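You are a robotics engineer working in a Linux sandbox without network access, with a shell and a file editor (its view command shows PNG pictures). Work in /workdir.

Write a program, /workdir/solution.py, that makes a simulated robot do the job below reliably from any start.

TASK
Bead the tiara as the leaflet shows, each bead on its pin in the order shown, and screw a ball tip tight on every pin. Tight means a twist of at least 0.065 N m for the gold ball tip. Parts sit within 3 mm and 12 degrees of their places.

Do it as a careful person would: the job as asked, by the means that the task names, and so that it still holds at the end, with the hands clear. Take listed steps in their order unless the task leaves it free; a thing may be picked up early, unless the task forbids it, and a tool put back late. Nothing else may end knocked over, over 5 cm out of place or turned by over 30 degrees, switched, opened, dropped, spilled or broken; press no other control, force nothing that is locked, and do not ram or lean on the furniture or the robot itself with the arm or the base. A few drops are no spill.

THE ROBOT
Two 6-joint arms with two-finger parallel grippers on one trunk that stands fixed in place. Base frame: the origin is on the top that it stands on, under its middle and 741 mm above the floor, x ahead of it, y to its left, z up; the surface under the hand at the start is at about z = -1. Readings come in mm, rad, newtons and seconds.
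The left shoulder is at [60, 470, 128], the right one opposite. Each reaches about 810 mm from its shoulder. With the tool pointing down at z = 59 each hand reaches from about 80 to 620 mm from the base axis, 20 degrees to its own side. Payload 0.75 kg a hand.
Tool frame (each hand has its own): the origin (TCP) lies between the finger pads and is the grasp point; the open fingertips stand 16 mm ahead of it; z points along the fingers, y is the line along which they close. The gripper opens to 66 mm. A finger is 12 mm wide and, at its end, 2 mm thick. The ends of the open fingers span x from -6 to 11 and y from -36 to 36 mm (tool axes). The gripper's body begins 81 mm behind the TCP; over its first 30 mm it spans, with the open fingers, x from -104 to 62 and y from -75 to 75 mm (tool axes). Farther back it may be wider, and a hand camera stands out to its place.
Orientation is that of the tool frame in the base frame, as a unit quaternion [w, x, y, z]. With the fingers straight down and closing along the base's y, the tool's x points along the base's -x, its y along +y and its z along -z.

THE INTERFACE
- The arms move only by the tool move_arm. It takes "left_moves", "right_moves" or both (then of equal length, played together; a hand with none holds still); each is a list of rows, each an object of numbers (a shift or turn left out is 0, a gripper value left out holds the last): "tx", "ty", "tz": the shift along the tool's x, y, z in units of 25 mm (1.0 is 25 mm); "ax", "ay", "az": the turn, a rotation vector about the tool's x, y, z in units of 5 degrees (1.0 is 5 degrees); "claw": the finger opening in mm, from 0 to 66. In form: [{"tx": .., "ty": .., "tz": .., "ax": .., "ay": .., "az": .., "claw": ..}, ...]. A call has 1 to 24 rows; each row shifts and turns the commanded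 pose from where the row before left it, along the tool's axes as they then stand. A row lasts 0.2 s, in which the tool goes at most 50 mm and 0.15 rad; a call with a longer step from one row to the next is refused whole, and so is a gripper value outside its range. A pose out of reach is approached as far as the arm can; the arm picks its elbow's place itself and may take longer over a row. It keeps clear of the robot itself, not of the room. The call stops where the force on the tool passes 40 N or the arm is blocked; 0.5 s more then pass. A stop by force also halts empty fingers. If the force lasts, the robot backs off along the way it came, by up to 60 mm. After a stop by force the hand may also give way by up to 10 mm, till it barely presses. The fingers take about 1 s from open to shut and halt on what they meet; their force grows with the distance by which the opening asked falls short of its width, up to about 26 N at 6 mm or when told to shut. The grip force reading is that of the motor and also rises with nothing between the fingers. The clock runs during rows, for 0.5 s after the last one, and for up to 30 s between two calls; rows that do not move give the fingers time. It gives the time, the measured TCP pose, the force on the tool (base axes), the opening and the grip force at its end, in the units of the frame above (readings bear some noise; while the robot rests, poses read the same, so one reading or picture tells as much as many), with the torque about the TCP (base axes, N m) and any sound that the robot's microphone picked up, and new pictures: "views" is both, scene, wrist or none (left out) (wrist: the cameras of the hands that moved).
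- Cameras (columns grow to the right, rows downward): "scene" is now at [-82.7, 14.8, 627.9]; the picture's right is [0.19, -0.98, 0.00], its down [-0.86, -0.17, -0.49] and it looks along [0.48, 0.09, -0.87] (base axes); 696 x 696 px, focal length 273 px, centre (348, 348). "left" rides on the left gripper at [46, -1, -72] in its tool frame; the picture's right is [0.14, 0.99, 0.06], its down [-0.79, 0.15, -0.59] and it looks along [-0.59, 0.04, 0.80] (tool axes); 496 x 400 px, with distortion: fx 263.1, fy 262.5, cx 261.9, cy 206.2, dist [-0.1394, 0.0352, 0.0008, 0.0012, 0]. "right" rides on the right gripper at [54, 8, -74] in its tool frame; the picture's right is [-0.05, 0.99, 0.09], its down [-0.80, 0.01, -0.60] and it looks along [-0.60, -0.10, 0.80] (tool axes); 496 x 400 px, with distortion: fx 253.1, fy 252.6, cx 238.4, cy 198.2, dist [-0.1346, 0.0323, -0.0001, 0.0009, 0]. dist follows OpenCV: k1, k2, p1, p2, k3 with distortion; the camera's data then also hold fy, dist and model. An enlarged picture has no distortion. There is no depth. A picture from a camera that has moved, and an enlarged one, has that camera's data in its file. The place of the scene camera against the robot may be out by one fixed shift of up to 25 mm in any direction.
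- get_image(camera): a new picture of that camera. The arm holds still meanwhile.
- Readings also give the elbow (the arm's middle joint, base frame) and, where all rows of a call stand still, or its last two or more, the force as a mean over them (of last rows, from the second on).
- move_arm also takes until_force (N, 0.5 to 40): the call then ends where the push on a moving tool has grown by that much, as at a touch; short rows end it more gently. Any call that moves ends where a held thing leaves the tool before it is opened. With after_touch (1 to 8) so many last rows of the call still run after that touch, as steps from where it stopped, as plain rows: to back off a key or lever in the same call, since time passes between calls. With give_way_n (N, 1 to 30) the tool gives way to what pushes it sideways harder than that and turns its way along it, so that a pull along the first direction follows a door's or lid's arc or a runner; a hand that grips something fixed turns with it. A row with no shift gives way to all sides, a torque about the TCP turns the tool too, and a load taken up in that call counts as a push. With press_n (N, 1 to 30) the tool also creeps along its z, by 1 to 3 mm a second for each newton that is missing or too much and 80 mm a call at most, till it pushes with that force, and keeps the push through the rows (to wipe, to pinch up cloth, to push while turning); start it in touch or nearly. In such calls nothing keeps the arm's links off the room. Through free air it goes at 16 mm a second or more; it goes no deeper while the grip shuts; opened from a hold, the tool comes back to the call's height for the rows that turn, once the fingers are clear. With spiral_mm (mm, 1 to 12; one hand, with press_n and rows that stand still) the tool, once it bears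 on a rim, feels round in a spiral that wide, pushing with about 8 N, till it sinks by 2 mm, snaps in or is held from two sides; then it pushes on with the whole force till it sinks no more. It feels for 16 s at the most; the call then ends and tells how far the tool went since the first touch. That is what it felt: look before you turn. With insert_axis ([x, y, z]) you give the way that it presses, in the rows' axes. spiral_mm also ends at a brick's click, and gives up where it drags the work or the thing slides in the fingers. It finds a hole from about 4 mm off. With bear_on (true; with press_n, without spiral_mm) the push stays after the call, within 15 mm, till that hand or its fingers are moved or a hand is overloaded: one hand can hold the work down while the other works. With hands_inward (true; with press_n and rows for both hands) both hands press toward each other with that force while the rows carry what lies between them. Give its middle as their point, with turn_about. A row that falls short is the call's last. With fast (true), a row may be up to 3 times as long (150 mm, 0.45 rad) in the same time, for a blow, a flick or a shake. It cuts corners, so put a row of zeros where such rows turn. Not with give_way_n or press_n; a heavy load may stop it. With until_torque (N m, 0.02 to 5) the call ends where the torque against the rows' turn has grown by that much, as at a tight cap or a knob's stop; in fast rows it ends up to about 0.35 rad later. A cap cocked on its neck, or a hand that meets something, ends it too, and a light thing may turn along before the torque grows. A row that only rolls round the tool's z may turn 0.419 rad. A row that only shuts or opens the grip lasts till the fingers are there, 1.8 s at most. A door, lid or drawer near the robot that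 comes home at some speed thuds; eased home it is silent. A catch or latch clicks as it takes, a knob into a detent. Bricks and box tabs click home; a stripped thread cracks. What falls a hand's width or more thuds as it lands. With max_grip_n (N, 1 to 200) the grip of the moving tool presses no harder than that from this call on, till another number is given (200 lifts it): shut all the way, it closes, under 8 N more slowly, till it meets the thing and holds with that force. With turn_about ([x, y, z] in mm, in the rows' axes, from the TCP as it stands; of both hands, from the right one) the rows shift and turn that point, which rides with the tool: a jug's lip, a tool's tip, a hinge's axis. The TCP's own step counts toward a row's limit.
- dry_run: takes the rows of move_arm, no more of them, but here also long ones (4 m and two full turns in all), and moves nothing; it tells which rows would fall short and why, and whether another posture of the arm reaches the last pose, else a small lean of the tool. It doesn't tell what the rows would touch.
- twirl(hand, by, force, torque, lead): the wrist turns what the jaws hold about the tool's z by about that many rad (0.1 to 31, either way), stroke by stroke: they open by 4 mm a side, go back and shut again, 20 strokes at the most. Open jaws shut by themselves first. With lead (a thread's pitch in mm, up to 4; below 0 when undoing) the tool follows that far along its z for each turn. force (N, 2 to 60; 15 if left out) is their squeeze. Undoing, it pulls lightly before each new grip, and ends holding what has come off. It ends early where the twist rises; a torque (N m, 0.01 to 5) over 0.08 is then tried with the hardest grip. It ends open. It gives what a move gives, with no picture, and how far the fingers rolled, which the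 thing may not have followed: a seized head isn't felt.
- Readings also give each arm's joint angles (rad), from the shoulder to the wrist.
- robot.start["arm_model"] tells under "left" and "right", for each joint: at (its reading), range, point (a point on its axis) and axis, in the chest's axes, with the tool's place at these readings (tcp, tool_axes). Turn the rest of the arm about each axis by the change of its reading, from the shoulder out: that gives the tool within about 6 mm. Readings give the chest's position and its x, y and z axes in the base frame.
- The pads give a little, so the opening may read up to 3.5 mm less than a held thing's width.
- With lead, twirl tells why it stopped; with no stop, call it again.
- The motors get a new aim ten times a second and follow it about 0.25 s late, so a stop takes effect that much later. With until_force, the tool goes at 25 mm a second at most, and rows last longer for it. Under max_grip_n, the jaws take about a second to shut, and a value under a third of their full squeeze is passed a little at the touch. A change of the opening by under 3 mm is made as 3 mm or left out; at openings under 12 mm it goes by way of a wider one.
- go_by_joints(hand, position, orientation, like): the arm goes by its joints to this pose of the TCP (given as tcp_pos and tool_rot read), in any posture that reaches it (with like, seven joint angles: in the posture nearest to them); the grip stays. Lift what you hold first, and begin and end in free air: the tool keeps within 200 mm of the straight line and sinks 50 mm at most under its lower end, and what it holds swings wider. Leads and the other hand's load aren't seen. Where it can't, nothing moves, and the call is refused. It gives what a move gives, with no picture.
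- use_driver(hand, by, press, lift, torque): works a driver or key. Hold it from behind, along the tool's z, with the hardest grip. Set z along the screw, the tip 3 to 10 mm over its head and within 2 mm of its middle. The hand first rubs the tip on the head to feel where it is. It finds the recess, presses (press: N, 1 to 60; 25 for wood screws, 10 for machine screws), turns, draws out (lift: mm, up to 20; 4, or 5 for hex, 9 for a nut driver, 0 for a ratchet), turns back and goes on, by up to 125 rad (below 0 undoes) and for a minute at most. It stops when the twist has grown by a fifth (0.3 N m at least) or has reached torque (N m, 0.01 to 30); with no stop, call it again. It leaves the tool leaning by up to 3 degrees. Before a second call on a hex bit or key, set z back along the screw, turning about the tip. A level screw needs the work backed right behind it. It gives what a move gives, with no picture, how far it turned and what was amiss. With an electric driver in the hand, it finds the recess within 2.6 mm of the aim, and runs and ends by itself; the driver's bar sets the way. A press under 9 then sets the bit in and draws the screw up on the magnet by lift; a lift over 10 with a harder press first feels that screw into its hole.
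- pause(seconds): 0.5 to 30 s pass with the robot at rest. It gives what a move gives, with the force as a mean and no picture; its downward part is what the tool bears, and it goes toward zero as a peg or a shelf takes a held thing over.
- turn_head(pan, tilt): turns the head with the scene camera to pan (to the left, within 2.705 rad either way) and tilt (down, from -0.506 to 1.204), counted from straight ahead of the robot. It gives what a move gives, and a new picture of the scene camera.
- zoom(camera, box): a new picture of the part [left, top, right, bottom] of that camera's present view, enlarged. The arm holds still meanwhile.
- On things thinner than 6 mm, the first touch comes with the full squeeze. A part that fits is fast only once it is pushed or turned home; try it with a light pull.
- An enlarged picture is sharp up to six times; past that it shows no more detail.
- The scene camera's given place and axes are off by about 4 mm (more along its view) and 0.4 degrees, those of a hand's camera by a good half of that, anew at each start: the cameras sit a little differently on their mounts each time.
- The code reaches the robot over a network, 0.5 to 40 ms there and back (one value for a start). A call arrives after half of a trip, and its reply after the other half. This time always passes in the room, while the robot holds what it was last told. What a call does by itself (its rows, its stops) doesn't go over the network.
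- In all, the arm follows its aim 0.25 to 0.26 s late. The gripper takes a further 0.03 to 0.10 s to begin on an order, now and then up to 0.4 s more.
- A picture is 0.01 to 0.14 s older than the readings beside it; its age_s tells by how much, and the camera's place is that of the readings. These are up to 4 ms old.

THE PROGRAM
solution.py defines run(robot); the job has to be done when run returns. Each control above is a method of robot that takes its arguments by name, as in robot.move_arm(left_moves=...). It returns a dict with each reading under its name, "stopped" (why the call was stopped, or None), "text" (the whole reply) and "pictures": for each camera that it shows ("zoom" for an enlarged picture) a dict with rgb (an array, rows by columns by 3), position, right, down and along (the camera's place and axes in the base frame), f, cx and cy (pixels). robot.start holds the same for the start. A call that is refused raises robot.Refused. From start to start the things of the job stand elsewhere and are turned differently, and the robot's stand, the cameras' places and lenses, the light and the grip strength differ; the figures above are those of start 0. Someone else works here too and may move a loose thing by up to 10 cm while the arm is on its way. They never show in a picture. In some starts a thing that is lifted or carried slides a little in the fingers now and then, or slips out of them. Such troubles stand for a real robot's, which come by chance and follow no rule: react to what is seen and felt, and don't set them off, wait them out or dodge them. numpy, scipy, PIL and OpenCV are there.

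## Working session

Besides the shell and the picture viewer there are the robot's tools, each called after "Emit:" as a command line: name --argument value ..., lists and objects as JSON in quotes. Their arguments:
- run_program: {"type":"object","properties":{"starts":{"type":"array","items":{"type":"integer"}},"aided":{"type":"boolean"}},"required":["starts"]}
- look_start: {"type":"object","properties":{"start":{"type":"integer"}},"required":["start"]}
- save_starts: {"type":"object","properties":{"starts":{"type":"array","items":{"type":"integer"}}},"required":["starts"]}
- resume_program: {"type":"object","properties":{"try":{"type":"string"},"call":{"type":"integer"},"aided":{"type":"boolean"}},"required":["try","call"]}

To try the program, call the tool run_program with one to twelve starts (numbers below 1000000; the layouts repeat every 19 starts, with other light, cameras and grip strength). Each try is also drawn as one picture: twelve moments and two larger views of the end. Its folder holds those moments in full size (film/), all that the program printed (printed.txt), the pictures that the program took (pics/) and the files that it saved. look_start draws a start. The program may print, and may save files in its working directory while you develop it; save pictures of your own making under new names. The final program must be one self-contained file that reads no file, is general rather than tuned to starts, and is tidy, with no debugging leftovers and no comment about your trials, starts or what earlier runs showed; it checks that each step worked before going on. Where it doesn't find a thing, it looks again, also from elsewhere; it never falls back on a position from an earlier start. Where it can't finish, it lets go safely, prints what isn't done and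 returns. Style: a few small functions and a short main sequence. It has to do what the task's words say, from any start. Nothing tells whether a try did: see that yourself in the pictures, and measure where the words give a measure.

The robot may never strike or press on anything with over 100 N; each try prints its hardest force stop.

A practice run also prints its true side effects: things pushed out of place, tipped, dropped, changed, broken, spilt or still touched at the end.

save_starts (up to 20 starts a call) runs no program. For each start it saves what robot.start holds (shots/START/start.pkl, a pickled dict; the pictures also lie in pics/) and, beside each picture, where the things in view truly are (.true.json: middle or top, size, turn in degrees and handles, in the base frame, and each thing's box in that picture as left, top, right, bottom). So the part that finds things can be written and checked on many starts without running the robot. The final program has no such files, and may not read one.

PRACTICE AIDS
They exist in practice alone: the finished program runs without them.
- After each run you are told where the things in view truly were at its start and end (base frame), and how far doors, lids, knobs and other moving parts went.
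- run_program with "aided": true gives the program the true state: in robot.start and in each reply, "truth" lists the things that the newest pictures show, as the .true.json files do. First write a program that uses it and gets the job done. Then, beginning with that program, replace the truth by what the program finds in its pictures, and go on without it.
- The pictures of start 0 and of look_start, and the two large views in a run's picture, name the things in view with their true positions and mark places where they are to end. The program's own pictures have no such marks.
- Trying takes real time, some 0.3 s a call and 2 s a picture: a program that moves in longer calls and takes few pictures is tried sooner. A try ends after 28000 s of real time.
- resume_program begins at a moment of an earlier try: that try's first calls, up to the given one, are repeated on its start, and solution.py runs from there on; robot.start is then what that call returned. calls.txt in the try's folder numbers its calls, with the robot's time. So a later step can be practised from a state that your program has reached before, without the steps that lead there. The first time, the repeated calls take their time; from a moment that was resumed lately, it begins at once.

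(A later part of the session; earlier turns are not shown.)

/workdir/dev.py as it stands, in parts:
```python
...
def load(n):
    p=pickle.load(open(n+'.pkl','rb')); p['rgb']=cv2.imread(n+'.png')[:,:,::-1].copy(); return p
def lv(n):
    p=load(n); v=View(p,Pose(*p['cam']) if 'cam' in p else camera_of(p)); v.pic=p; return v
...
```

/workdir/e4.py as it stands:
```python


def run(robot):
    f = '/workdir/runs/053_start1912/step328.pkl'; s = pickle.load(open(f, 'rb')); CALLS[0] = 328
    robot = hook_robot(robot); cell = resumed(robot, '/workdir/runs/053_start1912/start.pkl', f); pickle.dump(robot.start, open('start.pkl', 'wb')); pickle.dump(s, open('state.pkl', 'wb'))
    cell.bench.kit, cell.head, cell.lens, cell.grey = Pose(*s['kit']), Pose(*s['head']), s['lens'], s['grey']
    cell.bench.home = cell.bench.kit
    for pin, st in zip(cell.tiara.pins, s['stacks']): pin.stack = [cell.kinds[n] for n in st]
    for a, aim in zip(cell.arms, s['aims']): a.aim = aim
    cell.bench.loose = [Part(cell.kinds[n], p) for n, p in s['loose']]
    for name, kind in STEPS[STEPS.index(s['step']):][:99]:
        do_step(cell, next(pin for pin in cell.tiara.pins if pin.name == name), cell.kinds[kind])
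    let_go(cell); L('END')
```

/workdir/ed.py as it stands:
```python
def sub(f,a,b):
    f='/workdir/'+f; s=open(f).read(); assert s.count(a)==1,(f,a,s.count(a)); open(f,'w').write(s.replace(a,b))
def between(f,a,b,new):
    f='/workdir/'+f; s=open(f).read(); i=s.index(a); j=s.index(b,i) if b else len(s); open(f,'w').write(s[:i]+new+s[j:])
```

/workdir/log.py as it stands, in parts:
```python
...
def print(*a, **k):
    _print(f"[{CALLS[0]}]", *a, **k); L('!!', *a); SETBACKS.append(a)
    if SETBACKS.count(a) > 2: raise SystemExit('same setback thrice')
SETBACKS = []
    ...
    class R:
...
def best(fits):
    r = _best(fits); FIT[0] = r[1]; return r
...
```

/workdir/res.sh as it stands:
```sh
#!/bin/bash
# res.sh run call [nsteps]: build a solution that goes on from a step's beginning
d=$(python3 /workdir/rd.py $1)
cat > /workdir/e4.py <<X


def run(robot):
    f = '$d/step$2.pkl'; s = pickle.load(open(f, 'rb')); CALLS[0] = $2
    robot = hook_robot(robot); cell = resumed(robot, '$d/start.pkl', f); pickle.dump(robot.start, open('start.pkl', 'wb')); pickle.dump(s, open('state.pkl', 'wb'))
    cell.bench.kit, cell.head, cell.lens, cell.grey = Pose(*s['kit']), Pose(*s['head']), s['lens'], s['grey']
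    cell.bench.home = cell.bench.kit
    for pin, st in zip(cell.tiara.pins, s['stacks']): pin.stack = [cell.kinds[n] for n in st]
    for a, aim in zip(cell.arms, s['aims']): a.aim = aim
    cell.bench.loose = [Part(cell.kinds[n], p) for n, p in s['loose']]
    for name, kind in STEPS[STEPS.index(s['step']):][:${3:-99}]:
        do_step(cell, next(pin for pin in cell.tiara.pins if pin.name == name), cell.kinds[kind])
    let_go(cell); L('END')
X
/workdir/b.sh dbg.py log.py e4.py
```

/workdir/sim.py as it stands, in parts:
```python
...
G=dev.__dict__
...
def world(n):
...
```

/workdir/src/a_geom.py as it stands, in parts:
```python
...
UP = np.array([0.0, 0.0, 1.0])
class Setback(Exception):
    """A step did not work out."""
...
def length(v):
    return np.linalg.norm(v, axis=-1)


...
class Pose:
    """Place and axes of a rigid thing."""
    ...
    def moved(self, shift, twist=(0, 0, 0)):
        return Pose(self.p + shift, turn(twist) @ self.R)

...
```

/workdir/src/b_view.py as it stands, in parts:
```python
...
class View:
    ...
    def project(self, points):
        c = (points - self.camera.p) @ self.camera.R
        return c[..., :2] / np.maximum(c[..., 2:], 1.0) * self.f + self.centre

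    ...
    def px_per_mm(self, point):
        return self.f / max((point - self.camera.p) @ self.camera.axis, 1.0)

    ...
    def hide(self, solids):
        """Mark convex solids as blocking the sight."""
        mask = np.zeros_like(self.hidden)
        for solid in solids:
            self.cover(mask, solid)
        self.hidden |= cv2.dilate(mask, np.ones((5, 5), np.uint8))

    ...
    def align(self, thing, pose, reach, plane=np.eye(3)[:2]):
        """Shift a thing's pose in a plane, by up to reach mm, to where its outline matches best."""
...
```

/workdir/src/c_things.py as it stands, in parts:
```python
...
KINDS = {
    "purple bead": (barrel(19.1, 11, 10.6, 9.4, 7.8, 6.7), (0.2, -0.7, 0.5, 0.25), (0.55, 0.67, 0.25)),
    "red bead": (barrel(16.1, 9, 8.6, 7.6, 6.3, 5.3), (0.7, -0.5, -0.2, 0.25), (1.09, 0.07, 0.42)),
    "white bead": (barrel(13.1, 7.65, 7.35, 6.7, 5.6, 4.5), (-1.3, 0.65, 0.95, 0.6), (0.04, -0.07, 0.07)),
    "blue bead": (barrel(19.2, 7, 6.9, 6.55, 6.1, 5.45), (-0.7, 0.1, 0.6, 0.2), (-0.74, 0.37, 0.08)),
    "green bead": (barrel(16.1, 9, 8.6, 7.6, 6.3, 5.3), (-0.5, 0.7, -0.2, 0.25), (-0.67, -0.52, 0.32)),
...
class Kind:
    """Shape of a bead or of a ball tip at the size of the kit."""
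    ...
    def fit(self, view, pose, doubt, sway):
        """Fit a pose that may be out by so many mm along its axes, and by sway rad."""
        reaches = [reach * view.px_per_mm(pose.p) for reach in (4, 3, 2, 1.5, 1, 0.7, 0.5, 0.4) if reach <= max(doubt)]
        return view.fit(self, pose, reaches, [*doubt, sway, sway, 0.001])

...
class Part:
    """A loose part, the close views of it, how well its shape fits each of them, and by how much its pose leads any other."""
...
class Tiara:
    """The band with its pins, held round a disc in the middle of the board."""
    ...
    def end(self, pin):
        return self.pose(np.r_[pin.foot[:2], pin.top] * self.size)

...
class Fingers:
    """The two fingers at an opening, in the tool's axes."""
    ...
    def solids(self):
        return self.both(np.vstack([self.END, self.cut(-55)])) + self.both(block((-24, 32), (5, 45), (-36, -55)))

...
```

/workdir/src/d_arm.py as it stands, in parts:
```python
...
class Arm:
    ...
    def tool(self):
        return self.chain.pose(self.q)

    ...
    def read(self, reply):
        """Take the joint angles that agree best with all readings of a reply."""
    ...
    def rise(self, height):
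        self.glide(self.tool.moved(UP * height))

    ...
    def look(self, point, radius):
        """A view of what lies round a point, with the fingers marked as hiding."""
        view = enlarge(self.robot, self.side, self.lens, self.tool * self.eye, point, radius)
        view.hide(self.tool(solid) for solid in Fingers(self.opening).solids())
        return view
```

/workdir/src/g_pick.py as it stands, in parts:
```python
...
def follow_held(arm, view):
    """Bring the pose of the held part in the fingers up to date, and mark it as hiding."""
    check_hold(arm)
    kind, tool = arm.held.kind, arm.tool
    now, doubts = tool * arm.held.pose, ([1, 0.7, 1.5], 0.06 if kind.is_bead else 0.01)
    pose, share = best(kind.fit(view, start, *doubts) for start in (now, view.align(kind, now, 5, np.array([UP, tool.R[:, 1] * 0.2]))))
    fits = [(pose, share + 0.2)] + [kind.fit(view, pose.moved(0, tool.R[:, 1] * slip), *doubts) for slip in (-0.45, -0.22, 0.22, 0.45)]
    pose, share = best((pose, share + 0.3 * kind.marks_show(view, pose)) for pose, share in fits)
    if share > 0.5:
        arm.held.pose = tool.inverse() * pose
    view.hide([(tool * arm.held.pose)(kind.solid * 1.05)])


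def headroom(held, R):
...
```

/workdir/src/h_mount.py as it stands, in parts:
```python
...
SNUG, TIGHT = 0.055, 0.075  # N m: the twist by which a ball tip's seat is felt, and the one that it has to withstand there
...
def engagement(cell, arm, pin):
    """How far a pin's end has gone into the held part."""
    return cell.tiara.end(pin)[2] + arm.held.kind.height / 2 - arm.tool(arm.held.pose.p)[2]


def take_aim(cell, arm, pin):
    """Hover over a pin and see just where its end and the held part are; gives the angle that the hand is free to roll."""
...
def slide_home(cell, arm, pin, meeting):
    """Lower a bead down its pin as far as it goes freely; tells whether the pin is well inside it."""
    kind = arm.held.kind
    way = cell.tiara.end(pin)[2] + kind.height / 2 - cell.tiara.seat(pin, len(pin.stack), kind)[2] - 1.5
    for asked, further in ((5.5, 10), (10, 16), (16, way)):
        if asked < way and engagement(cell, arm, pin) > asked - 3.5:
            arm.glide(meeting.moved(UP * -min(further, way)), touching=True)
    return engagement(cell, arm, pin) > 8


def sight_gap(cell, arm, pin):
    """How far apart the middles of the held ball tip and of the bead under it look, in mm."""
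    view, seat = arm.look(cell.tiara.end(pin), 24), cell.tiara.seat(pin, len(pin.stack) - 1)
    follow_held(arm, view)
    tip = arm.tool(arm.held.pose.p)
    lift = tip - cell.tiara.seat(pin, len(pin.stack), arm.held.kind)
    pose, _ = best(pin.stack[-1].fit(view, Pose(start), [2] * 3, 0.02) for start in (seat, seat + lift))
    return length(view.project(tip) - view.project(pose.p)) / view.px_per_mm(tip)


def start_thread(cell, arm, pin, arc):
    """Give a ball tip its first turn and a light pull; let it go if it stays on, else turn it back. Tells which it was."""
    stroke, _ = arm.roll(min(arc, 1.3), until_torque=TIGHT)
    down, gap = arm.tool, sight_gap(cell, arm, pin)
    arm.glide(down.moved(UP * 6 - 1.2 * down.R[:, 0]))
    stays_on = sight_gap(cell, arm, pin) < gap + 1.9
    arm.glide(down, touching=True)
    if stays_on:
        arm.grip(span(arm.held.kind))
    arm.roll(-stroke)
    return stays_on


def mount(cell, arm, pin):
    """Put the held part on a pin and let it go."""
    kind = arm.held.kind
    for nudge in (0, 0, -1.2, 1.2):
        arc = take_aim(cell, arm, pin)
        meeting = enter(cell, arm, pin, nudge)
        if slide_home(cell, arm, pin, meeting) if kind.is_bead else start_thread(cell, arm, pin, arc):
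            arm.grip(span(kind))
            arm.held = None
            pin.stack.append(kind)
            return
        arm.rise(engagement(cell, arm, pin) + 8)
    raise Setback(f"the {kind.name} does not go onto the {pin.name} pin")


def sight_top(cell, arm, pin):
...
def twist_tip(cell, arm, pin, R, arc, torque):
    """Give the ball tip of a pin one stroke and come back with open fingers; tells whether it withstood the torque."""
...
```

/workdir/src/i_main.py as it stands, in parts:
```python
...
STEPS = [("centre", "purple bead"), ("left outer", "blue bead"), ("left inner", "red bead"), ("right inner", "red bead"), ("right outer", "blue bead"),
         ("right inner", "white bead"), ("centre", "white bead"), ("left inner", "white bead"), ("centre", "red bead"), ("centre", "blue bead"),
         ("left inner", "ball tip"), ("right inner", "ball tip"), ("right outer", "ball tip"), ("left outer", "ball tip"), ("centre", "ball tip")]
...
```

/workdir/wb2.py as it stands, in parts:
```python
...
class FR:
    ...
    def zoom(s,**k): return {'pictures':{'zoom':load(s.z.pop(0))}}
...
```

```bash
cd /workdir && git status 2>/dev/null | head -2; grep -rn "mont(" --include=*.py . | grep -v "^./runs" | head -8; ls old | head -30; python3 - <<'E'
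import re,glob,numpy as np
S={}
for f in glob.glob('runs/06[12]_*/log.txt')+glob.glob('runs/05[013]_*/log.txt')+glob.glob('runs/04*/log.txt'):
    L=open(f).read().split('\n'); k=None
    for i,l in enumerate(L[:-1]):
        if 'STEP' in l: k=l.split('STEP')[1].split()[0]
        m=re.search(r'held (\S+) \[.*moved \[(.*?)\]',l)
        if m and k:
            ctx='gap' if ' gap ' in L[i+1] else 'down' if ' down ' in L[i+1] else 'aim'
            S.setdefault((k,ctx),[]).append((float(m[1]),np.linalg.norm(np.array(m[2].split(),float))))
for k,v in sorted(S.items()):
    v=np.array(v); print(k,len(v),np.sort(v[:,0])[:8],np.median(v[:,0]),'moved',np.sort(v[:,1])[-6:].round(1))
E
```

```text
./pt.py:13:mont(ims,cols=4,w=370)
./mont.py:2:def mont(files,out,w=6,size=(248,200),crop=None):
./mont.py:14:    print(len(fs)); mont(fs,'pics/a.png')
./eye.py:17:  mont(ims,cols=4,w=496)
./old/scripts/t7.py:11:mont(ims,cols=7,w=270)
./old/scripts/t5.py:13:mont([r['crop'] for r in fp],cols=20,w=70)
./old/scripts/cal_tiara.py:40:    mont(ims[:3]+ims[4:6]+ims[11:12],cols=3,w=530)
./old/scripts/t13.py:11:mont(ims,cols=3,w=640)
b_arm_old.py
final1.py
final2.py
final3.py
scripts
src1
src10
src11
src12
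src13
src3
src4
src5
src6
src7
src8
src9
('ball', 'aim') 221 [0.77 0.8  0.81 0.84 0.87 0.88 0.9  0.92] 1.1 moved [1.7 1.8 1.8 2.1 2.2 2.5]
('ball', 'down') 53 [0.74 0.75 0.75 0.79 0.8  0.82 0.83 0.84] 1.04 moved [1.  1.1 1.1 1.3 1.4 1.5]
('ball', 'gap') 382 [0.69 0.79 0.85 0.87 0.89 0.89 0.89 0.91] 1.1 moved [1.7 2.5 2.7 3.  3.1 4.6]
('blue', 'aim') 127 [0.28 0.46 0.51 0.62 0.64 0.67 0.68 0.69] 0.84 moved [1.2 1.3 1.4 2.  4.8 5.2]
('blue', 'down') 82 [0.55 0.58 0.71 0.74 0.76 0.77 0.79 0.8 ] 0.995 moved [0.9 1.  1.  1.  1.3 2.9]
('purple', 'aim') 38 [0.69 0.69 0.71 0.74 0.77 0.79 0.79 0.81] 0.895 moved [0.7 0.7 0.8 0.8 0.8 1.8]
('purple', 'down') 2 [0.96 1.  ] 0.98 moved [0.7 0.8]
('red', 'aim') 124 [0.59 0.63 0.65 0.66 0.66 0.67 0.67 0.67] 0.83 moved [1.2 1.4 1.5 1.6 2.2 5. ]
('red', 'down') 2 [0.91 0.96] 0.935 moved [0.2 0.8]
('white', 'aim') 124 [0.54 0.57 0.57 0.59 0.59 0.6  0.61 0.62] 0.785 moved [1.2 1.3 1.6 1.9 3.  3.6]
('white', 'down') 1 [0.97] 0.97 moved [0.1]
```

```bash
cd /workdir && mv mont.py cm.py && cat > mont.py <<'E'
import cv2,numpy as np
def mont(ims,cols=4,w=370,out='/workdir/pics/a.png'):
    h=int(w*ims[0].shape[0]/ims[0].shape[1]); ims=[cv2.resize(i,(w,h)) for i in ims]
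    while len(ims)%cols: ims.append(ims[0]*0)
    cv2.imwrite(out,np.vstack([np.hstack(ims[i:i+cols]) for i in range(0,len(ims),cols)]))
E
python3 - <<'E'
from ed import *
sub('src/g_pick.py','''    """Bring the pose of the held part in the fingers up to date, and mark it as hiding."""''','''    """Bring the pose of the held part in the fingers up to date and mark it as hiding; tells whether it is seen plainly."""''')
sub('src/g_pick.py','''    pose, share = best(kind.fit(view, start, *doubts) for start in (now, view.align(kind, now, 5, np.array([UP, tool.R[:, 1] * 0.2]))))
''','''    slid = [view.align(kind, now, reach, np.array([way, tool.R[:, 1] / reach])) for way, reach in ((UP, 5), (view.camera.R[:, 1], 9))]
    fits = [kind.fit(view, start, *doubts) for start in [now, *slid]]
    pose, share = fits[2] if fits[2][1] > best(fits[:2])[1] + 0.15 else best(fits[:2])
''')
sub('src/g_pick.py','''    view.hide([(tool * arm.held.pose)(kind.solid * 1.05)])
''','''    view.hide([(tool * arm.held.pose)(kind.solid * 1.05)])
    return share > 0.62
''')
sub('src/h_mount.py','''    """How far apart the middles of the held ball tip and of the bead under it look, in mm."""
    view, seat = arm.look(cell.tiara.end(pin), 24), cell.tiara.seat(pin, len(pin.stack) - 1)
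    follow_held(arm, view)
''','''    """By how many mm the held ball tip looks farther from the bead under it than it does when it is on the pin."""
    view, seat = arm.look(cell.tiara.end(pin), 24), cell.tiara.seat(pin, len(pin.stack) - 1)
    if not follow_held(arm, view):
        return np.inf
''')
sub('src/h_mount.py','''    return length(view.project(tip) - view.project(pose.p)) / view.px_per_mm(tip)
''','''    seen, due = length(view.project(np.array([pose.p, seat + lift])) - view.project(tip))
    return (seen - due) / view.px_per_mm(tip)
''')
sub('src/h_mount.py','''sight_gap(cell, arm, pin) < gap + 1.9''','''sight_gap(cell, arm, pin) < min(gap + 1.9, 3.2)''')
sub('src/h_mount.py','''    kind = arm.held.kind
    for nudge in (0, 0, -1.2, 1.2):
        arc = take_aim(cell, arm, pin)
''','''    kind, taken = arm.held.kind, arm.held.pose.p
    for nudge in (0, 0, -1.2, 1.2):
        arc = take_aim(cell, arm, pin)
''')
sub('src/h_mount.py','''        arm.rise(engagement(cell, arm, pin) + 8)
''','''        arm.rise(engagement(cell, arm, pin) + 8)
        if not kind.is_bead and length(arm.held.pose.p - taken) > 3:
            raise Setback("the ball tip has shifted in the fingers")
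''')
E
./res.sh 62.1940 $(ls runs/062_start1940/step*.pkl | sed 's/.*step//; s/.pkl//' | sort -n | sed -n 11p); ls runs/062_start1940/step*.pkl | sed 's/.*step//; s/.pkl//' | sort -n | sed -n 11p
cat > e9.py <<'E'


STEPS[10:] = [("left inner", "ball tip"), ("centre", "ball tip"), ("right outer", "ball tip"), ("right inner", "ball tip"), ("left outer", "ball tip")]
OFFS = {"left inner": [(3, 0), (0, 3)], "centre": [(-3, 0), (2.5, 2.5), (4.5, 0)], "right outer": [(-2.5, -2.5), (0, -4.5)], "right inner": [(-4.5, 0), (2, 0)], "left outer": [(-2, 0), (6, 0)]}
_enter = enter
def enter(cell, arm, pin, nudge):
    SETBACKS.clear()
    if not OFFS[pin.name]: return _enter(cell, arm, pin, nudge)
    o, keep = OFFS[pin.name].pop(0), cell.tiara.pose; L('  FORCED', o)
    cell.tiara.pose = keep.moved(arm.tool.R @ [*o, 0] * [1, 1, 0]); r = _enter(cell, arm, pin, 0); cell.tiara.pose = keep
    return r
def tighten(cell, pin):
    arm = min(cell.arms, key=lambda arm: length(arm.tool.p - cell.tiara.end(pin)))
    twist_tip(cell, arm, pin, arm.tool.R, 1.0, SNUG)
E
./b.sh dbg.py log.py e4.py e9.py
```

```text
1676 solution.py
340
1690 solution.py
```

Emit:
resume_program --try "062_start1940" --call 340 --aided true

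```text
start 1940: the program crashed; ended at 1843 s after 667 calls; force stops 0; side effects: none; picture: runs/064_start1940/film.png
truly, at the start (base frame, mm): large purple bead middle [62.0, -97.0, 9.0], turned -174.0 degrees; white bead middle [27.0, 117.0, 6.0], turned -127.0 degrees; red bead middle [72.0, -165.0, 8.0], turned 4.0 degrees; long blue bead middle [147.0, -4.0, 18.0], turned -27.0 degrees; red bead middle [247.0, 85.0, 19.0], turned 115.0 degrees; white bead middle [349.0, 230.0, 17.0], turned 153.0 degrees; red bead middle [159.0, -296.0, 8.0], turned 158.0 degrees; white bead middle [266.0, 314.0, 6.0], turned 136.0 degrees; long blue bead middle [353.0, 148.0, 18.0], turned 43.0 degrees; long blue bead middle [218.0, -156.0, 18.0], turned 1.0 degrees; gold ball tip middle [185.0, -111.0, 18.0], turned 33.0 degrees; gold ball tip middle [89.0, 23.0, 7.0], turned -13.0 degrees; gold ball tip middle [298.0, 171.0, 18.0], turned 84.0 degrees; gold ball tip middle [341.0, -107.0, 6.0], turned 97.0 degrees; gold ball tip middle [195.0, 254.0, 18.0], turned -68.0 degrees; yellow bead middle [181.0, -243.0, 17.0], turned -96.0 degrees
truly, at the end (base frame, mm): large purple bead middle [178.0, -6.0, 39.0], turned -166.0 degrees; white bead middle [187.0, -45.0, 52.0], turned 59.0 degrees; red bead middle [178.0, -7.0, 70.0], turned -96.0 degrees; red bead middle [192.0, 31.0, 38.0], turned 89.0 degrees; white bead middle [178.0, -6.0, 55.0], turned 119.0 degrees; long blue bead middle [225.0, 55.0, 39.0], turned 61.0 degrees; gold ball tip middle [216.0, -73.0, 58.0], turned 25.0 degrees; gold ball tip middle [178.0, -6.0, 106.0], turned -157.0 degrees; gold ball tip middle [253.0, -3.0, 31.0], turned -109.0 degrees; gold ball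 tip middle [192.0, 31.0, 68.0], turned -135.0 degrees; tiara band middle [230.0, -10.0, 57.0], turned -94.0 degrees; tiara bead board middle [221.0, -9.0, 12.0], turned -96.0 degrees; yellow bead middle [181.0, -243.0, 17.0], turned -96.0 degrees; green bead middle [171.0, 235.0, 19.0], turned -96.0 degrees; tiara leaflet middle [501.0, -75.0, 132.0], turned -97.0 degrees
[433] ball tip for the centre pin: the ball tip is not seen on the centre pin
[633] ball tip for the right inner pin: the ball tip is not where it was seen
[758] ball tip for the right inner pin: the ball tip cannot be brought to the right inner pin
[883] ball tip for the right inner pin: the ball tip cannot be brought to the right inner pin
[1007] ball tip for the right inner pin: the ball tip cannot be brought to the right inner pin
same setback thrice
```

```bash
cd /workdir; grep -E 'STEP|FORCED|held|gap|start |!!|reply|set down|enter' runs/064_start1940/log.txt | sed -E 's/ +/ /g; s/ [0-9]+s\]/]/; s/(gap [^ ]+) .*(F \[[^]]*\]).*/\1 \2/; s/lean.*true/true/; s/misses.*(\[[^]]*\] F)/\1/' | cut -c1-150
```

```text
[340 v-1] STEP ball tip left inner
[352 v3] held 1.13 [ 1.2 -0. 8.9] moved [ 0. -0. 0.4] true[ 2. -2.4 -0.8] tilt 0 yaw -8.0
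[352 v3] FORCED (3, 0)
[357 v3] enter 0 [-0.8 -0.8 5.7] F [-0.5, 3.8, 16.0]
[359 v4] held 1.13 [0.3 0. 8.9] moved [-0.8 0. -0.1] true[ 2.2 -2.2 -0.7] tilt 0 yaw -82.0
[359 v4] gap 0.3 F [-0.9, 2.9, 6.9]
[361 v5] held 1.18 [0.1 0. 9.2] moved [-0.2 0. 0.3] true[ 3.3 -2.4 0.5] tilt 0 yaw -82.0
[361 v5] gap 0.5 F [1.2, -1.5, -4.6]
[364 v5] start True off [-1.2 1. 2.4]
[374 v6] STEP ball tip centre
[388 v10] held 0.93 [ 2.9 0.1 11. ] moved [-0.4 0.1 -0.3] true[ 1.8 -2.4 -0.8] tilt 0 yaw -73.0
[392 v10] set down [249.4 -1. 33.3] lean 0 az 34
[405 v14] held 1.02 [ 1.3 -0.1 8.7] moved [-0.3 -0.1 0.5] true[ 1.8 -2. -1.2] tilt 1 yaw -13.0
[405 v14] FORCED (-3, 0)
[410 v14] enter 0 [-0.6 0.3 5.9] F [-1.5, -1.2, 13.4]
[412 v15] held 1.02 [ 1.1 -0.2 9.1] moved [-0.3 -0. 0.4] true[ 1.6 -2.1 -1.1] tilt 1 yaw -87.0
[412 v15] gap 2.5 F [-0.2, 0.2, 8.5]
[414 v16] held 1.15 [ 0.8 -0.2 9.5] moved [-0.2 -0. 0.4] true[ 1.5 -2.4 -0.5] tilt 1 yaw -87.0
[414 v16] gap 5.7 F [-0.4, -1.0, -1.4]
[416 v16] start False off [-3.7 -1.4 2.7]
[419 v17] held 1.12 [ 0.7 -0.1 9.6] moved [-0.1 0. 0.1] true[ 2.3 -2.4 0. ] tilt 1 yaw -12.0
[419 v17] FORCED (2.5, 2.5)
[424 v17] enter 0 [1.5 0.6 0.1] F [-0.3, 1.2, 1.7]
[426 v18] held 1.18 [ 0.8 -0.1 9.5] moved [ 0.1 0. -0.1] true[ 2. -2.5 0.1] tilt 0 yaw -86.0
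[426 v18] gap -4.0 F [0.4, 0.7, 5.4]
[428 v19] held 1.19 [ 0.9 -0.1 9.4] moved [ 0.1 0. -0.1] true[ 1.9 -3.1 0.2] tilt 1 yaw -86.0
[428 v19] gap -3.4 F [0.0, 0.1, -3.1]
[431 v19] start True off [ 5.1 -0.2 -2.1]
[433 v20] !! ball tip for the centre pin: the ball tip is not seen on the centre pin
[461 v33] held 0.84 [ 1.4 0.4 12.4] moved [-0.1 0.4 0.4] true[ 1. -2.7 -1.2] tilt 90 yaw -114.0
[465 v33] set down [249.1 -0. 31.3] lean 95 az 159
[478 v37] held 0.96 [ 2.5 -0. 10. ] moved [-0.4 -0. 0.2] true[ 1.6 -2.6 -0.1] tilt 17 yaw -103.0
[482 v37] set down [250.7 -0.2 32.7] lean 16 az 106
[494 v41] held 1.02 [ 0.6 -0.2 11. ] moved [-0.2 -0.2 0.2] true[ 1.5 -2.6 -0.3] tilt 1 yaw -27.0
[494 v41] FORCED (4.5, 0)
[499 v41] enter 0 [0.6 0.8 2. ] F [1.5, 3.2, 3.1]
[501 v42] held 1.14 [ 0.6 -0.1 11.2] moved [-0. 0. 0.2] true[ 2.2 -2.5 -0.5] tilt 0 yaw -101.0
[501 v42] gap -1.9 F [2.0, 1.4, 3.7]
[503 v43] held 1.20 [ 0.5 -0.1 11.3] moved [-0.1 -0. 0.1] true[ 1. -2.5 -0.9] tilt 0 yaw -102.0
[503 v43] gap 0.1 F [0.7, 0.4, -3.0]
[505 v43] start False off [ 4.4 3. -0.7]
[508 v44] held 1.11 [ 0.4 -0.2 11.3] moved [-0.1 -0. 0. ] true[ 2. -2.2 -0.7] tilt 1 yaw -27.0
[513 v44] enter 0 [-0.2 0.5 1.7] F [-0.5, -0.5, 7.6]
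[515 v45] held 1.17 [ 0.4 -0.1 11.5] moved [-0. 0. 0.2] true[ 1.6 -2.3 0.1] tilt 0 yaw -102.0
[515 v45] gap -0.7 F [-0.1, 1.6, 4.0]
[517 v46] held 1.19 [ 0.4 -0.1 11.5] moved [ 0. 0. -0.] true[ 1.7 -2.6 0. ] tilt 0 yaw -102.0
[517 v46] gap -0.5 F [0.4, 0.0, -3.7]
[520 v46] start True off [-0.1 0.4 -0.9]
[530 v47] STEP ball tip right outer
[542 v51] held 1.12 [ 1.5 -0.1 9.3] moved [-0.3 -0.1 0.3] true[ 0.7 -4. -0. ] tilt 1 yaw 153.0
[542 v51] FORCED (-2.5, -2.5)
[547 v51] enter 0 [-0.3 1.3 4.9] F [-0.5, -2.1, 12.4]
[549 v52] held 1.09 [ 1. -0.1 9.3] moved [-0.4 0. -0. ] true[ 0.7 -4.5 0.9] tilt 2 yaw 80.0
[549 v52] gap 5.5 F [1.5, 3.6, 6.5]
[551 v53] held 1.11 [ 1. -0.1 9.4] moved [-0. -0. 0.1] true[ 0.8 -3.8 1.1] tilt 3 yaw 80.0
[551 v53] gap 7.5 F [0.3, -0.9, -2.5]
[553 v53] start False off [-3.2 3.8 1.5]
[556 v54] held 1.15 [ 0.9 -0.1 9.7] moved [-0.1 0. 0.3] true[ 1.7 -3.2 0.2] tilt 3 yaw 154.0
[556 v54] FORCED (0, -4.5)
[561 v54] enter 0 [-0.5 1.3 3.4] F [-0.2, 0.0, 11.4]
[563 v55] held 1.16 [ 0.9 -0.2 9.6] moved [-0. -0.1 -0. ] true[ 1.2 -4.6 0.5] tilt 2 yaw 79.0
[563 v55] gap 3.4 F [2.9, -0.7, 9.4]
[565 v56] held 1.19 [ 0.9 -0.2 9.6] moved [ 0. -0. -0.1] true[ 1.2 -4.2 0.7] tilt 2 yaw 79.0
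[565 v56] gap 5.0 F [0.0, 0.3, -2.2]
[567 v56] start False off [-0.5 5.9 0.1]
[570 v57] held 1.17 [ 1. -0.1 9.7] moved [0.1 0.1 0.1] true[ 1.2 -3.9 1.3] tilt 3 yaw 154.0
[575 v57] enter -1.2 [-1.1 0.6 1.6] F [-0.2, -0.4, 4.8]
[577 v58] held 1.18 [ 0.9 -0.1 9.3] moved [-0. 0. -0.4] true[ 0.8 -4. 0.3] tilt 0 yaw 81.0
[577 v58] gap 0.3 F [1.1, 2.5, 4.6]
[579 v59] held 1.23 [ 0.9 -0.1 9.3] moved [-0. -0. 0.] true[ 0.6 -4.5 1.1] tilt 2 yaw 81.0
[579 v59] gap 1.0 F [1.2, 2.1, -4.0]
[582 v59] start True off [ 0.1 0.7 -1.5]
[589 v60] STEP ball tip right inner
[605 v65] held 1.04 [ 2.1 -0.1 10.8] moved [ 0. -0.1 1.1] true[ 2. -4.3 1.7] tilt 86 yaw 53.0
[609 v65] set down [249.5 -0.5 29.5] lean 86 az -45
[622 v69] held 0.75 [ 3.1 -0.1 12.1] moved [-0.3 -0.1 -0.2] true[ 1.6 -3.3 -0.3] tilt 1 yaw -53.0
[626 v69] set down [250.2 1.2 31.5] lean 0 az 128
[633 v72] !! ball tip for the right inner pin: the ball tip is not where it was seen
[653 v83] held 1.22 [ 3.8 -0.1 10.3] moved [-0.1 -0.1 0.1] true[ 1.2 -2.7 -0.6] tilt 0 yaw -115.0
[657 v83] set down [251.8 -0.8 30.2] lean 1 az 144
[670 v87] held 1.15 [2.8 0.1 7.7] moved [-0.4 0.1 -0.8] true[ 1.6 -2.6 -1. ] tilt 4 yaw -115.0
[674 v87] set down [250.2 -0. 32.5] lean 0 az -152
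[686 v91] held 1.21 [2.6 0.1 7.7] moved [ 0.1 0.1 -0.7] true[ 2.3 -3. -2. ] tilt 0 yaw -114.0
[690 v91] set down [249.7 -0.3 32.2] lean 0 az -31
[702 v95] held 1.19 [3.2 0.1 7.5] moved [-0.3 0.1 -0.4] true[ 2. -3.2 -1.4] tilt 2 yaw -113.0
[706 v95] set down [251.3 0.5 32.7] lean 0 az -110
[718 v99] held 1.19 [2.8 0.1 9.6] moved [0.2 0.1 0.1] true[ 1.4 -3.1 -1.1] tilt 1 yaw -113.0
[722 v99] set down [250. 1.2 30.6] lean 0 az -89
[734 v103] held 1.21 [3.1 0.1 7.9] moved [-0. 0.1 -0.1] true[ 2. -2.4 -0.8] tilt 0 yaw -112.0
[738 v103] set down [249.4 -0.6 32.4] lean 0 az -38
[750 v107] held 1.20 [3.1 0.1 8.2] moved [-0.1 0.1 -0.3] true[ 2.5 -2.5 -1.5] tilt 1 yaw -112.0
[754 v107] set down [251.7 1.1 32.8] lean 0 az -162
[758 v109] !! ball tip for the right inner pin: the ball tip cannot be brought to the right inner pin
[779 v120] held 1.20 [2.7 0.1 8.3] moved [ 0.1 0.1 -0.1] true[ 1.7 -2.3 -1.1] tilt 0 yaw -112.0
[783 v120] set down [248.7 -0.9 31.7] lean 0 az 134
[795 v124] held 1.21 [2.3 0.1 7.6] moved [-0.4 0.1 -0.6] true[ 2.6 -3.2 -1.3] tilt 1 yaw -111.0
[799 v124] set down [250.6 -1.1 33. ] lean 0 az -34
[811 v128] held 1.23 [3.2 0.1 7.9] moved [ 0. 0.1 -0.1] true[ 2.1 -2.7 -0.7] tilt 0 yaw -111.0
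[815 v128] set down [248.9 -0.5 32.4] lean 0 az 18
[827 v132] held 1.20 [3.2 0.1 8.8] moved [-0.3 0.1 -0.2] true[ 1.9 -2.8 -1.1] tilt 0 yaw -110.0
[831 v132] set down [249.4 -0.7 31.6] lean 0 az -93
[843 v136] held 1.17 [2.6 0.1 7.9] moved [ 0.1 0.1 -0.3] true[ 2.2 -2.6 -1.1] tilt 1 yaw -110.0
[847 v136] set down [249.8 -1.3 32.1] lean 0 az 172
[859 v140] held 1.20 [3.3 0.1 8.5] moved [-0. 0.1 -0.1] true[ 2. -2.2 -1. ] tilt 0 yaw -110.0
[863 v140] set down [250.7 0.2 31.5] lean 0 az -172
[875 v144] held 1.21 [2.9 0.1 9.7] moved [ 0.1 0.1 -0.7] true[ 2.2 -2.8 -1.3] tilt 0 yaw -110.0
[879 v144] set down [251.3 0.3 31.7] lean 0 az -153
[883 v146] !! ball tip for the right inner pin: the ball tip cannot be brought to the right inner pin
[903 v157] held 1.18 [2.3 0.1 7.6] moved [-0.2 0.1 -0.6] true[ 1.6 -2.3 -1.4] tilt 1 yaw -109.0
[907 v157] set down [249.4 -0.6 32.7] lean 1 az -66
[919 v161] held 1.22 [2.5 0.1 7.5] moved [-0.2 0.1 -0.4] true[ 2. -3. -1.4] tilt 1 yaw -109.0
[923 v161] set down [253.3 0.7 32.6] lean 0 az -139
[935 v165] held 1.20 [1.5 0.1 7.6] moved [ 0. 0.1 -0. ] true[ 1.9 -2.9 -1.5] tilt 0 yaw -108.0
[939 v165] set down [248.5 -1.2 32.6] lean 0 az 40
[951 v169] held 1.22 [2.9 0. 8. ] moved [-0.1 0. -0.2] true[ 2. -2.2 -1.1] tilt 0 yaw -109.0
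[955 v169] set down [251.5 1.2 32.1] lean 0 az -135
[967 v173] held 1.19 [4.3 0.1 9.6] moved [-0.1 0.1 0.1] true[ 2.5 -2.6 -1.5] tilt 0 yaw -109.0
[971 v173] set down [251.1 0.5 31.1] lean 0 az 148
[983 v177] held 1.19 [3.5 0.1 7.6] moved [-0.2 0.1 -0.4] true[ 1.8 -2.6 -1.7] tilt 1 yaw -108.0
[987 v177] set down [251.2 -0.1 33.3] lean 0 az 155
[999 v181] held 1.17 [2.9 0.1 7.5] moved [ 0.1 0.1 -0.5] true[ 2.1 -3.2 -0.8] tilt 2 yaw -109.0
[1003 v181] set down [248.4 -1.7 32.4] lean 0 az 142
[1007 v183] !! ball tip for the right inner pin: the ball tip cannot be brought to the right inner pin
```

```bash
cd /workdir && cat > gp.py <<'E'
from dev import *
import re
from multiprocessing import Pool
def setup_view(f):
    v=lv(f[:-4]); p=v.pic; h=p['held']
    T=p['tiara']; t=Tiara(); t.pose=Pose(T[0],T[1]); t.size=T[2]; K={n:Kind(n,T[2]) for n in KINDS}
    for pin,st in zip(t.pins,T[3]): pin.stack=[K[n] for n in st]
    pin=min(t.pins,key=lambda q:length(t.end(q)-p['point']))
    class arm: tool=Pose(*p['tool']); opening=p['opening']; held=Part(K[h[0]],h[1]); grey=p['grey']
    arm.held.pose=Pose(h[1],h[2]); v.hide(arm.tool(x) for x in Fingers(p['opening']).solids())
    class cell: tiara=t
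    return v,cell,arm,pin
def one(f):
    v,cell,arm,pin=setup_view(f)
    if not pin.stack: return None
    try: ok=follow_held(arm,v)
    except Setback: return None
    seat=cell.tiara.seat(pin,len(pin.stack)-1); tip=arm.tool(arm.held.pose.p); lift=tip-cell.tiara.seat(pin,len(pin.stack),arm.held.kind)
    pose,s=best(pin.stack[-1].fit(v,Pose(st),[2]*3,.02) for st in (seat,seat+lift))
    return np.r_[ok,s,(v.project(seat+lift)-v.project(pose.p))/v.px_per_mm(seat),lift]
if __name__=='__main__':
    fs=sorted(glob.glob('runs/04[4-9]*/v*sight_gap.pkl')+glob.glob('runs/05[013]*/v*sight_gap.pkl')+glob.glob('runs/06*/v*sight_gap.pkl'))
    R=dict(zip(fs,Pool(2).map(one,fs))); P=[]
    for a,b in zip(fs,fs[1:]):
        n=lambda f:int(re.search(r'/v(\d+)_',f)[1])
        if n(b)==n(a)+1 and R[a] is not None and R[b] is not None and (not P or P[-1][3]!=a): P.append((a,R[a],R[b],b))
    pickle.dump(P,open('gp.pkl','wb')); print(len(P))
    for a,x,y,b in sorted(P,key=lambda p:-length(p[2][2:4]))[:28]: print(a[5:24],x[:4],y[:4],'miss %.1f'%length(y[2:4]),'chg %.1f'%length(y[2:4]-x[2:4]),'lift',x[4:].round(1),y[4:].round(1))
    print()
    for a,x,y,b in sorted(P,key=lambda p:-length(p[2][2:4]-p[1][2:4]))[:16]: print(a[5:24],x[:4],y[:4],'miss %.1f'%length(y[2:4]),'chg %.1f'%length(y[2:4]-x[2:4]),'lift',x[4:].round(1),y[4:].round(1))
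    print(np.sort([min(p[1][1],p[2][1]) for p in P])[:20], np.median([p[2][2:4] for p in P],0),np.median([p[1][2:4] for p in P],0))
E
time python3 gp.py
cat > arc.py <<'E'
from sim import *
for n in (12,7,17):
    c=world(n); c.bench.loose=[]
    for size in (c.tiara.size,0.92,0.9):
        c.tiara.size=size; c.kinds={k:Kind(k,size) for k in KINDS}; P={p.name:p for p in c.tiara.pins}
        for p in P.values(): p.stack=[]
        for name,k in STEPS[:10]: P[name].stack.append(c.kinds[k])
        base=c.tiara.pose; out=[]
        for yaw in range(0,15,2):
            c.tiara.pose=base.moved(0,UP*np.radians(yaw)); pin=P['right inner']; k=c.kinds['ball tip']
            s=G['strokes'](c,c.arms[1],pin,c.tiara.seat(pin,2,k),k); out.append(round(np.degrees(max([x[2] for x in s],default=0))))
        c.tiara.pose=base; print(n,round(size,3),out)
E
python3 arc.py
```

```text
140
064_start1940/v052_ [1.   0.84 5.14 5.41] [1.   0.84 4.83 8.09] miss 9.4 chg 2.7 lift [-5.5  3.8 -3.3] [-6.6  5.1  2.5]
064_start1940/v015_ [1.   0.82 2.97 2.8 ] [1.   0.76 1.94 7.1 ] miss 7.4 chg 4.4 lift [-3.1 -0.7  3.2] [-3.   0.6 11.7]
064_start1940/v055_ [ 1.    0.91 -5.74  2.55] [ 1.    0.91 -4.4   5.34] miss 6.9 chg 3.1 lift [ 5.6  3.7 -0. ] [3.6 4.3 4.8]
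064_start1940/v018_ [ 1.    0.29 -1.82 -5.04] [ 1.    0.94 -2.27 -4.72] miss 5.2 chg 0.5 lift [ 4.7 -1.5 -3. ] [ 5.8 -1.9  1.9]
064_start1940/v042_ [ 1.    0.17 -4.69 -4.09] [ 1.    0.92 -4.98 -1.34] miss 5.2 chg 2.8 lift [ 5.7  1.5 -2.4] [5.9 1.5 4. ]
060_start1923/v033_ [1.   0.96 0.01 2.54] [ 1.    0.97 -0.04  2.7 ] miss 2.7 chg 0.2 lift [ 0.6 -0.6  5.6] [ 0.9 -0.7 10.6]
060_start1912/v034_ [1.   0.91 0.72 2.94] [1.   0.88 0.16 2.58] miss 2.6 chg 0.7 lift [0.7 0.7 5.3] [ 1.5 -0.7 10.1]
046_start82/v144_r_ [1.   0.96 0.59 0.55] [1.   0.84 0.87 1.78] miss 2.0 chg 1.3 lift [ 1.  -0.2  0.3] [0.6 1.8 5.7]
046_start85/v116_r_ [1.   0.91 0.22 0.98] [1.   0.72 0.12 1.74] miss 1.7 chg 0.8 lift [-0.1 -0.  -0.7] [1.3 1.8 4.3]
062_start1956/v156_ [1.   0.95 0.66 0.35] [1.   0.83 0.66 1.61] miss 1.7 chg 1.3 lift [ 0.7 -0.3 -0.8] [0.7 0.9 3.5]
046_start80/v128_r_ [1.   0.86 0.63 0.58] [1.   0.76 0.96 1.42] miss 1.7 chg 0.9 lift [ 0.7 -0.3 -0.9] [0.6 0.2 2.3]
046_start87/v165_r_ [1.   0.78 0.49 0.25] [1.   0.71 0.79 1.51] miss 1.7 chg 1.3 lift [ 0.4  1.1 -0.2] [0.3 1.8 4.4]
046_start81/v121_r_ [ 1.    0.8  -0.63  0.33] [ 1.    0.63 -0.5   1.59] miss 1.7 chg 1.3 lift [0.7 1.3 0.1] [0.6 2.4 5.5]
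046_start85/v141_r_ [ 1.    0.96 -0.51  0.31] [ 1.    0.81 -0.43  1.55] miss 1.6 chg 1.2 lift [ 0.7  0.2 -0.8] [0.5 2.  4. ]
046_start112/v091_l [1.   0.58 0.26 1.02] [1.   0.45 0.18 1.36] miss 1.4 chg 0.3 lift [-0.8  0.1 -0.2] [-1.7 -0.2  1.1]
046_start80/v107_r_ [ 1.    0.87 -0.19  0.72] [ 1.    0.81 -0.03  1.35] miss 1.4 chg 0.7 lift [ 0.1 -0.2 -0.7] [1.1 0.3 5.8]
046_start112/v135_r [ 1.    0.92 -0.51 -0.18] [ 1.    0.79 -0.3   1.27] miss 1.3 chg 1.5 lift [2.2 0.2 0.3] [1.2 2.3 3.4]
050_start1904/v108_ [1.   0.82 0.07 0.31] [1.   0.72 0.31 1.26] miss 1.3 chg 1.0 lift [ 2.4 -1.3 -1.6] [3.4 0.9 6.1]
064_start1940/v058_ [1.   0.95 0.43 0.3 ] [1.   0.81 0.43 1.2 ] miss 1.3 chg 0.9 lift [ 0.9  1.  -1.8] [0.  1.4 1.5]
062_start1938/v189_ [1.   0.91 0.82 0.1 ] [1.   0.87 0.99 0.79] miss 1.3 chg 0.7 lift [ 0.2 -1.1  2.3] [ 2.2 -0.2  5.4]
050_start1904/v129_ [ 1.    0.8   0.4  -0.05] [1.   0.88 0.57 1.09] miss 1.2 chg 1.2 lift [-0.2  1.  -0.8] [0.5 1.7 3.9]
046_start81/v104_r_ [1.   0.78 0.75 0.53] [1.   0.74 0.74 0.95] miss 1.2 chg 0.4 lift [1.3 0.3 0.8] [1.4 1.1 4.5]
046_start80/v140_l_ [ 1.    0.88 -0.29 -0.57] [ 1.    0.87 -1.19 -0.18] miss 1.2 chg 1.0 lift [ 0.4 -0.6 -1.5] [ 1.1 -2.6  5.1]
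062_start1938/v147_ [ 1.    0.91 -0.02  0.32] [ 1.    0.91 -0.16  1.16] miss 1.2 chg 0.9 lift [0.7 0.8 0.1] [-0.1  2.1  3.9]
046_start81/v134_l_ [ 1.    0.9  -0.03 -0.05] [ 1.    0.77 -0.48 -1.04] miss 1.1 chg 1.1 lift [-0.1 -0.4 -1. ] [-0.5 -1.5  3.1]
049_start1923/v126_ [ 1.    0.96  0.24 -0.14] [1.   0.94 0.4  1.07] miss 1.1 chg 1.2 lift [ 0.2  1.3 -0.8] [0.1 1.9 4. ]
053_start1912/v229_ [ 1.    0.9   0.34 -0.51] [ 1.    0.88 -0.41 -1.02] miss 1.1 chg 0.9 lift [-0.5 -0.7 -0.9] [-0.4 -0.9  3.4]
049_start1926/v138_ [ 1.    0.84  0.23 -0.11] [ 1.    0.77 -0.05  1.07] miss 1.1 chg 1.2 lift [-0.5  0.4 -1.2] [-0.4  1.8  3.4]

064_start1940/v015_ [1.   0.82 2.97 2.8 ] [1.   0.76 1.94 7.1 ] miss 7.4 chg 4.4 lift [-3.1 -0.7  3.2] [-3.   0.6 11.7]
064_start1940/v055_ [ 1.    0.91 -5.74  2.55] [ 1.    0.91 -4.4   5.34] miss 6.9 chg 3.1 lift [ 5.6  3.7 -0. ] [3.6 4.3 4.8]
064_start1940/v042_ [ 1.    0.17 -4.69 -4.09] [ 1.    0.92 -4.98 -1.34] miss 5.2 chg 2.8 lift [ 5.7  1.5 -2.4] [5.9 1.5 4. ]
064_start1940/v052_ [1.   0.84 5.14 5.41] [1.   0.84 4.83 8.09] miss 9.4 chg 2.7 lift [-5.5  3.8 -3.3] [-6.6  5.1  2.5]
046_start112/v135_r [ 1.    0.92 -0.51 -0.18] [ 1.    0.79 -0.3   1.27] miss 1.3 chg 1.5 lift [2.2 0.2 0.3] [1.2 2.3 3.4]
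062_start1940/v141_ [ 1.    0.95  0.38 -0.58] [1.   0.9  0.47 0.83] miss 1.0 chg 1.4 lift [-0.1  0.3 -1. ] [0.5 1.5 3.5]
046_start78/v138_r_ [ 1.    0.94 -0.22 -0.83] [ 1.    0.89 -0.14  0.55] miss 0.6 chg 1.4 lift [ 0.9 -0.3 -0.5] [1.6 0.9 4.4]
046_start87/v165_r_ [1.   0.78 0.49 0.25] [1.   0.71 0.79 1.51] miss 1.7 chg 1.3 lift [ 0.4  1.1 -0.2] [0.3 1.8 4.4]
046_start81/v121_r_ [ 1.    0.8  -0.63  0.33] [ 1.    0.63 -0.5   1.59] miss 1.7 chg 1.3 lift [0.7 1.3 0.1] [0.6 2.4 5.5]
046_start82/v144_r_ [1.   0.96 0.59 0.55] [1.   0.84 0.87 1.78] miss 2.0 chg 1.3 lift [ 1.  -0.2  0.3] [0.6 1.8 5.7]
062_start1956/v156_ [1.   0.95 0.66 0.35] [1.   0.83 0.66 1.61] miss 1.7 chg 1.3 lift [ 0.7 -0.3 -0.8] [0.7 0.9 3.5]
046_start85/v141_r_ [ 1.    0.96 -0.51  0.31] [ 1.    0.81 -0.43  1.55] miss 1.6 chg 1.2 lift [ 0.7  0.2 -0.8] [0.5 2.  4. ]
049_start1923/v126_ [ 1.    0.96  0.24 -0.14] [1.   0.94 0.4  1.07] miss 1.1 chg 1.2 lift [ 0.2  1.3 -0.8] [0.1 1.9 4. ]
049_start1926/v138_ [ 1.    0.84  0.23 -0.11] [ 1.    0.77 -0.05  1.07] miss 1.1 chg 1.2 lift [-0.5  0.4 -1.2] [-0.4  1.8  3.4]
050_start1904/v129_ [ 1.    0.8   0.4  -0.05] [1.   0.88 0.57 1.09] miss 1.2 chg 1.2 lift [-0.2  1.  -0.8] [0.5 1.7 3.9]
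046_start81/v134_l_ [ 1.    0.9  -0.03 -0.05] [ 1.    0.77 -0.48 -1.04] miss 1.1 chg 1.1 lift [-0.1 -0.4 -1. ] [-0.5 -1.5  3.1]
[0.17 0.29 0.45 0.63 0.64 0.71 0.71 0.72 0.72 0.74 0.74 0.74 0.74 0.74 0.74 0.75 0.75 0.75 0.75 0.75] [0.02 0.33] [ 0.06 -0.04]
12 0.929 [90, 75, 75, 75, 90, 90, 90, 90]
12 0.92 [90, 75, 75, 75, 75, 90, 90, 90]
12 0.9 [90, 75, 75, 75, 75, 90, 90, 90]
7 0.955 [90, 75, 75, 75, 75, 90, 90, 90]
7 0.92 [90, 75, 75, 75, 75, 90, 90, 90]
7 0.9 [90, 75, 75, 75, 75, 90, 90, 90]
17 1.071 [90, 90, 90, 90, 90, 75, 90, 90]
17 0.92 [90, 90, 90, 90, 75, 75, 75, 90]
17 0.9 [90, 90, 90, 90, 75, 75, 75, 75]
real	0m21.073s
user	0m37.446s
sys	0m2.454s
```

Emit:
save_starts --starts '[1944]'

```text
shots/1944: start.pkl, pics/000_scene.true.json, pics/000_right.true.json, pics/000_left.true.json
```

```bash
cd /workdir && python3 - <<'E'
from ed import *
sub('src/h_mount.py','''    """By how many mm the held ball tip looks farther from the bead under it than it does when it is on the pin."""''','''    """By how many mm, across and down the picture, the held ball tip looks to be off its place over the last bead."""''')
sub('src/h_mount.py','''    if not follow_held(arm, view):
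        return np.inf
''','''    follow_held(arm, view)
''')
sub('src/h_mount.py','''    seen, due = length(view.project(np.array([pose.p, seat + lift])) - view.project(tip))
    return (seen - due) / view.px_per_mm(tip)
''','''    return (view.project(seat + lift) - view.project(pose.p)) / view.px_per_mm(seat)
''')
sub('src/h_mount.py','''    down, gap = arm.tool, sight_gap(cell, arm, pin)''','''    down, pressed = arm.tool, sight_gap(cell, arm, pin)''')
sub('src/h_mount.py','''    stays_on = sight_gap(cell, arm, pin) < min(gap + 1.9, 3.2)''','''    pulled = sight_gap(cell, arm, pin)
    stays_on = length(pulled) < 3.3 and length(pulled - pressed) < 2.2''')
sub('src/g_pick.py','''    """Bring the pose of the held part in the fingers up to date and mark it as hiding; tells whether it is seen plainly."""''','''    """Bring the pose of the held part in the fingers up to date, and mark it as hiding."""''')
sub('src/g_pick.py','''    return share > 0.62
''','')
E
cat runs/063_start1944/pics/953_zoom.json; cat > t44.py <<'E'
from dev import *
import json
D='runs/063_start1944/pics/'
def pic(n):
    p=json.load(open(D+f'{n:03d}_zoom.json')); p['rgb']=cv2.imread(D+f'{n:03d}_zoom.png')[:,:,::-1].copy(); return p
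print([ (f.split('/')[-1], json.load(open(f))['position']) for f in sorted(glob.glob(D+'0[0-5]*zoom.json'))][:30])
E
python3 t44.py
```

```text
{"position": [229.2, -3.4, 185.1], "right": [-0.1015, 0.9946, 0.0197], "down": [0.8275, 0.0734, 0.5565], "along": [0.5521, 0.0728, -0.8306], "f": 733.6, "cx": 253.9, "cy": 310.1, "age_s": 0.036}[('005_zoom.json', [-84.9, -0.0, 624.8]), ('006_zoom.json', [122.2, 383.7, 239.7]), ('009_zoom.json', [185.8, -27.0, 262.4]), ('011_zoom.json', [202.8, 150.7, 200.7]), ('014_zoom.json', [428.5, 155.5, 199.0]), ('017_zoom.json', [218.5, -0.1, 271.4]), ('023_zoom.json', [366.0, 52.7, 229.5]), ('025_zoom.json', [414.3, 44.1, 273.3]), ('029_zoom.json', [335.0, -15.0, 244.1]), ('033_zoom.json', [183.4, -12.8, 197.9]), ('034_zoom.json', [144.9, -442.8, 241.1]), ('038_zoom.json', [200.1, -5.3, 265.8]), ('041_zoom.json', [216.8, -183.5, 208.5]), ('044_zoom.json', [445.6, -184.9, 207.8]), ('047_zoom.json', [232.1, -26.7, 277.4]), ('051_zoom.json', [421.0, -147.2, 249.8]), ('055_zoom.json', [379.2, -112.4, 275.9]), ('057_zoom.json', [407.4, -52.3, 236.1])]
```

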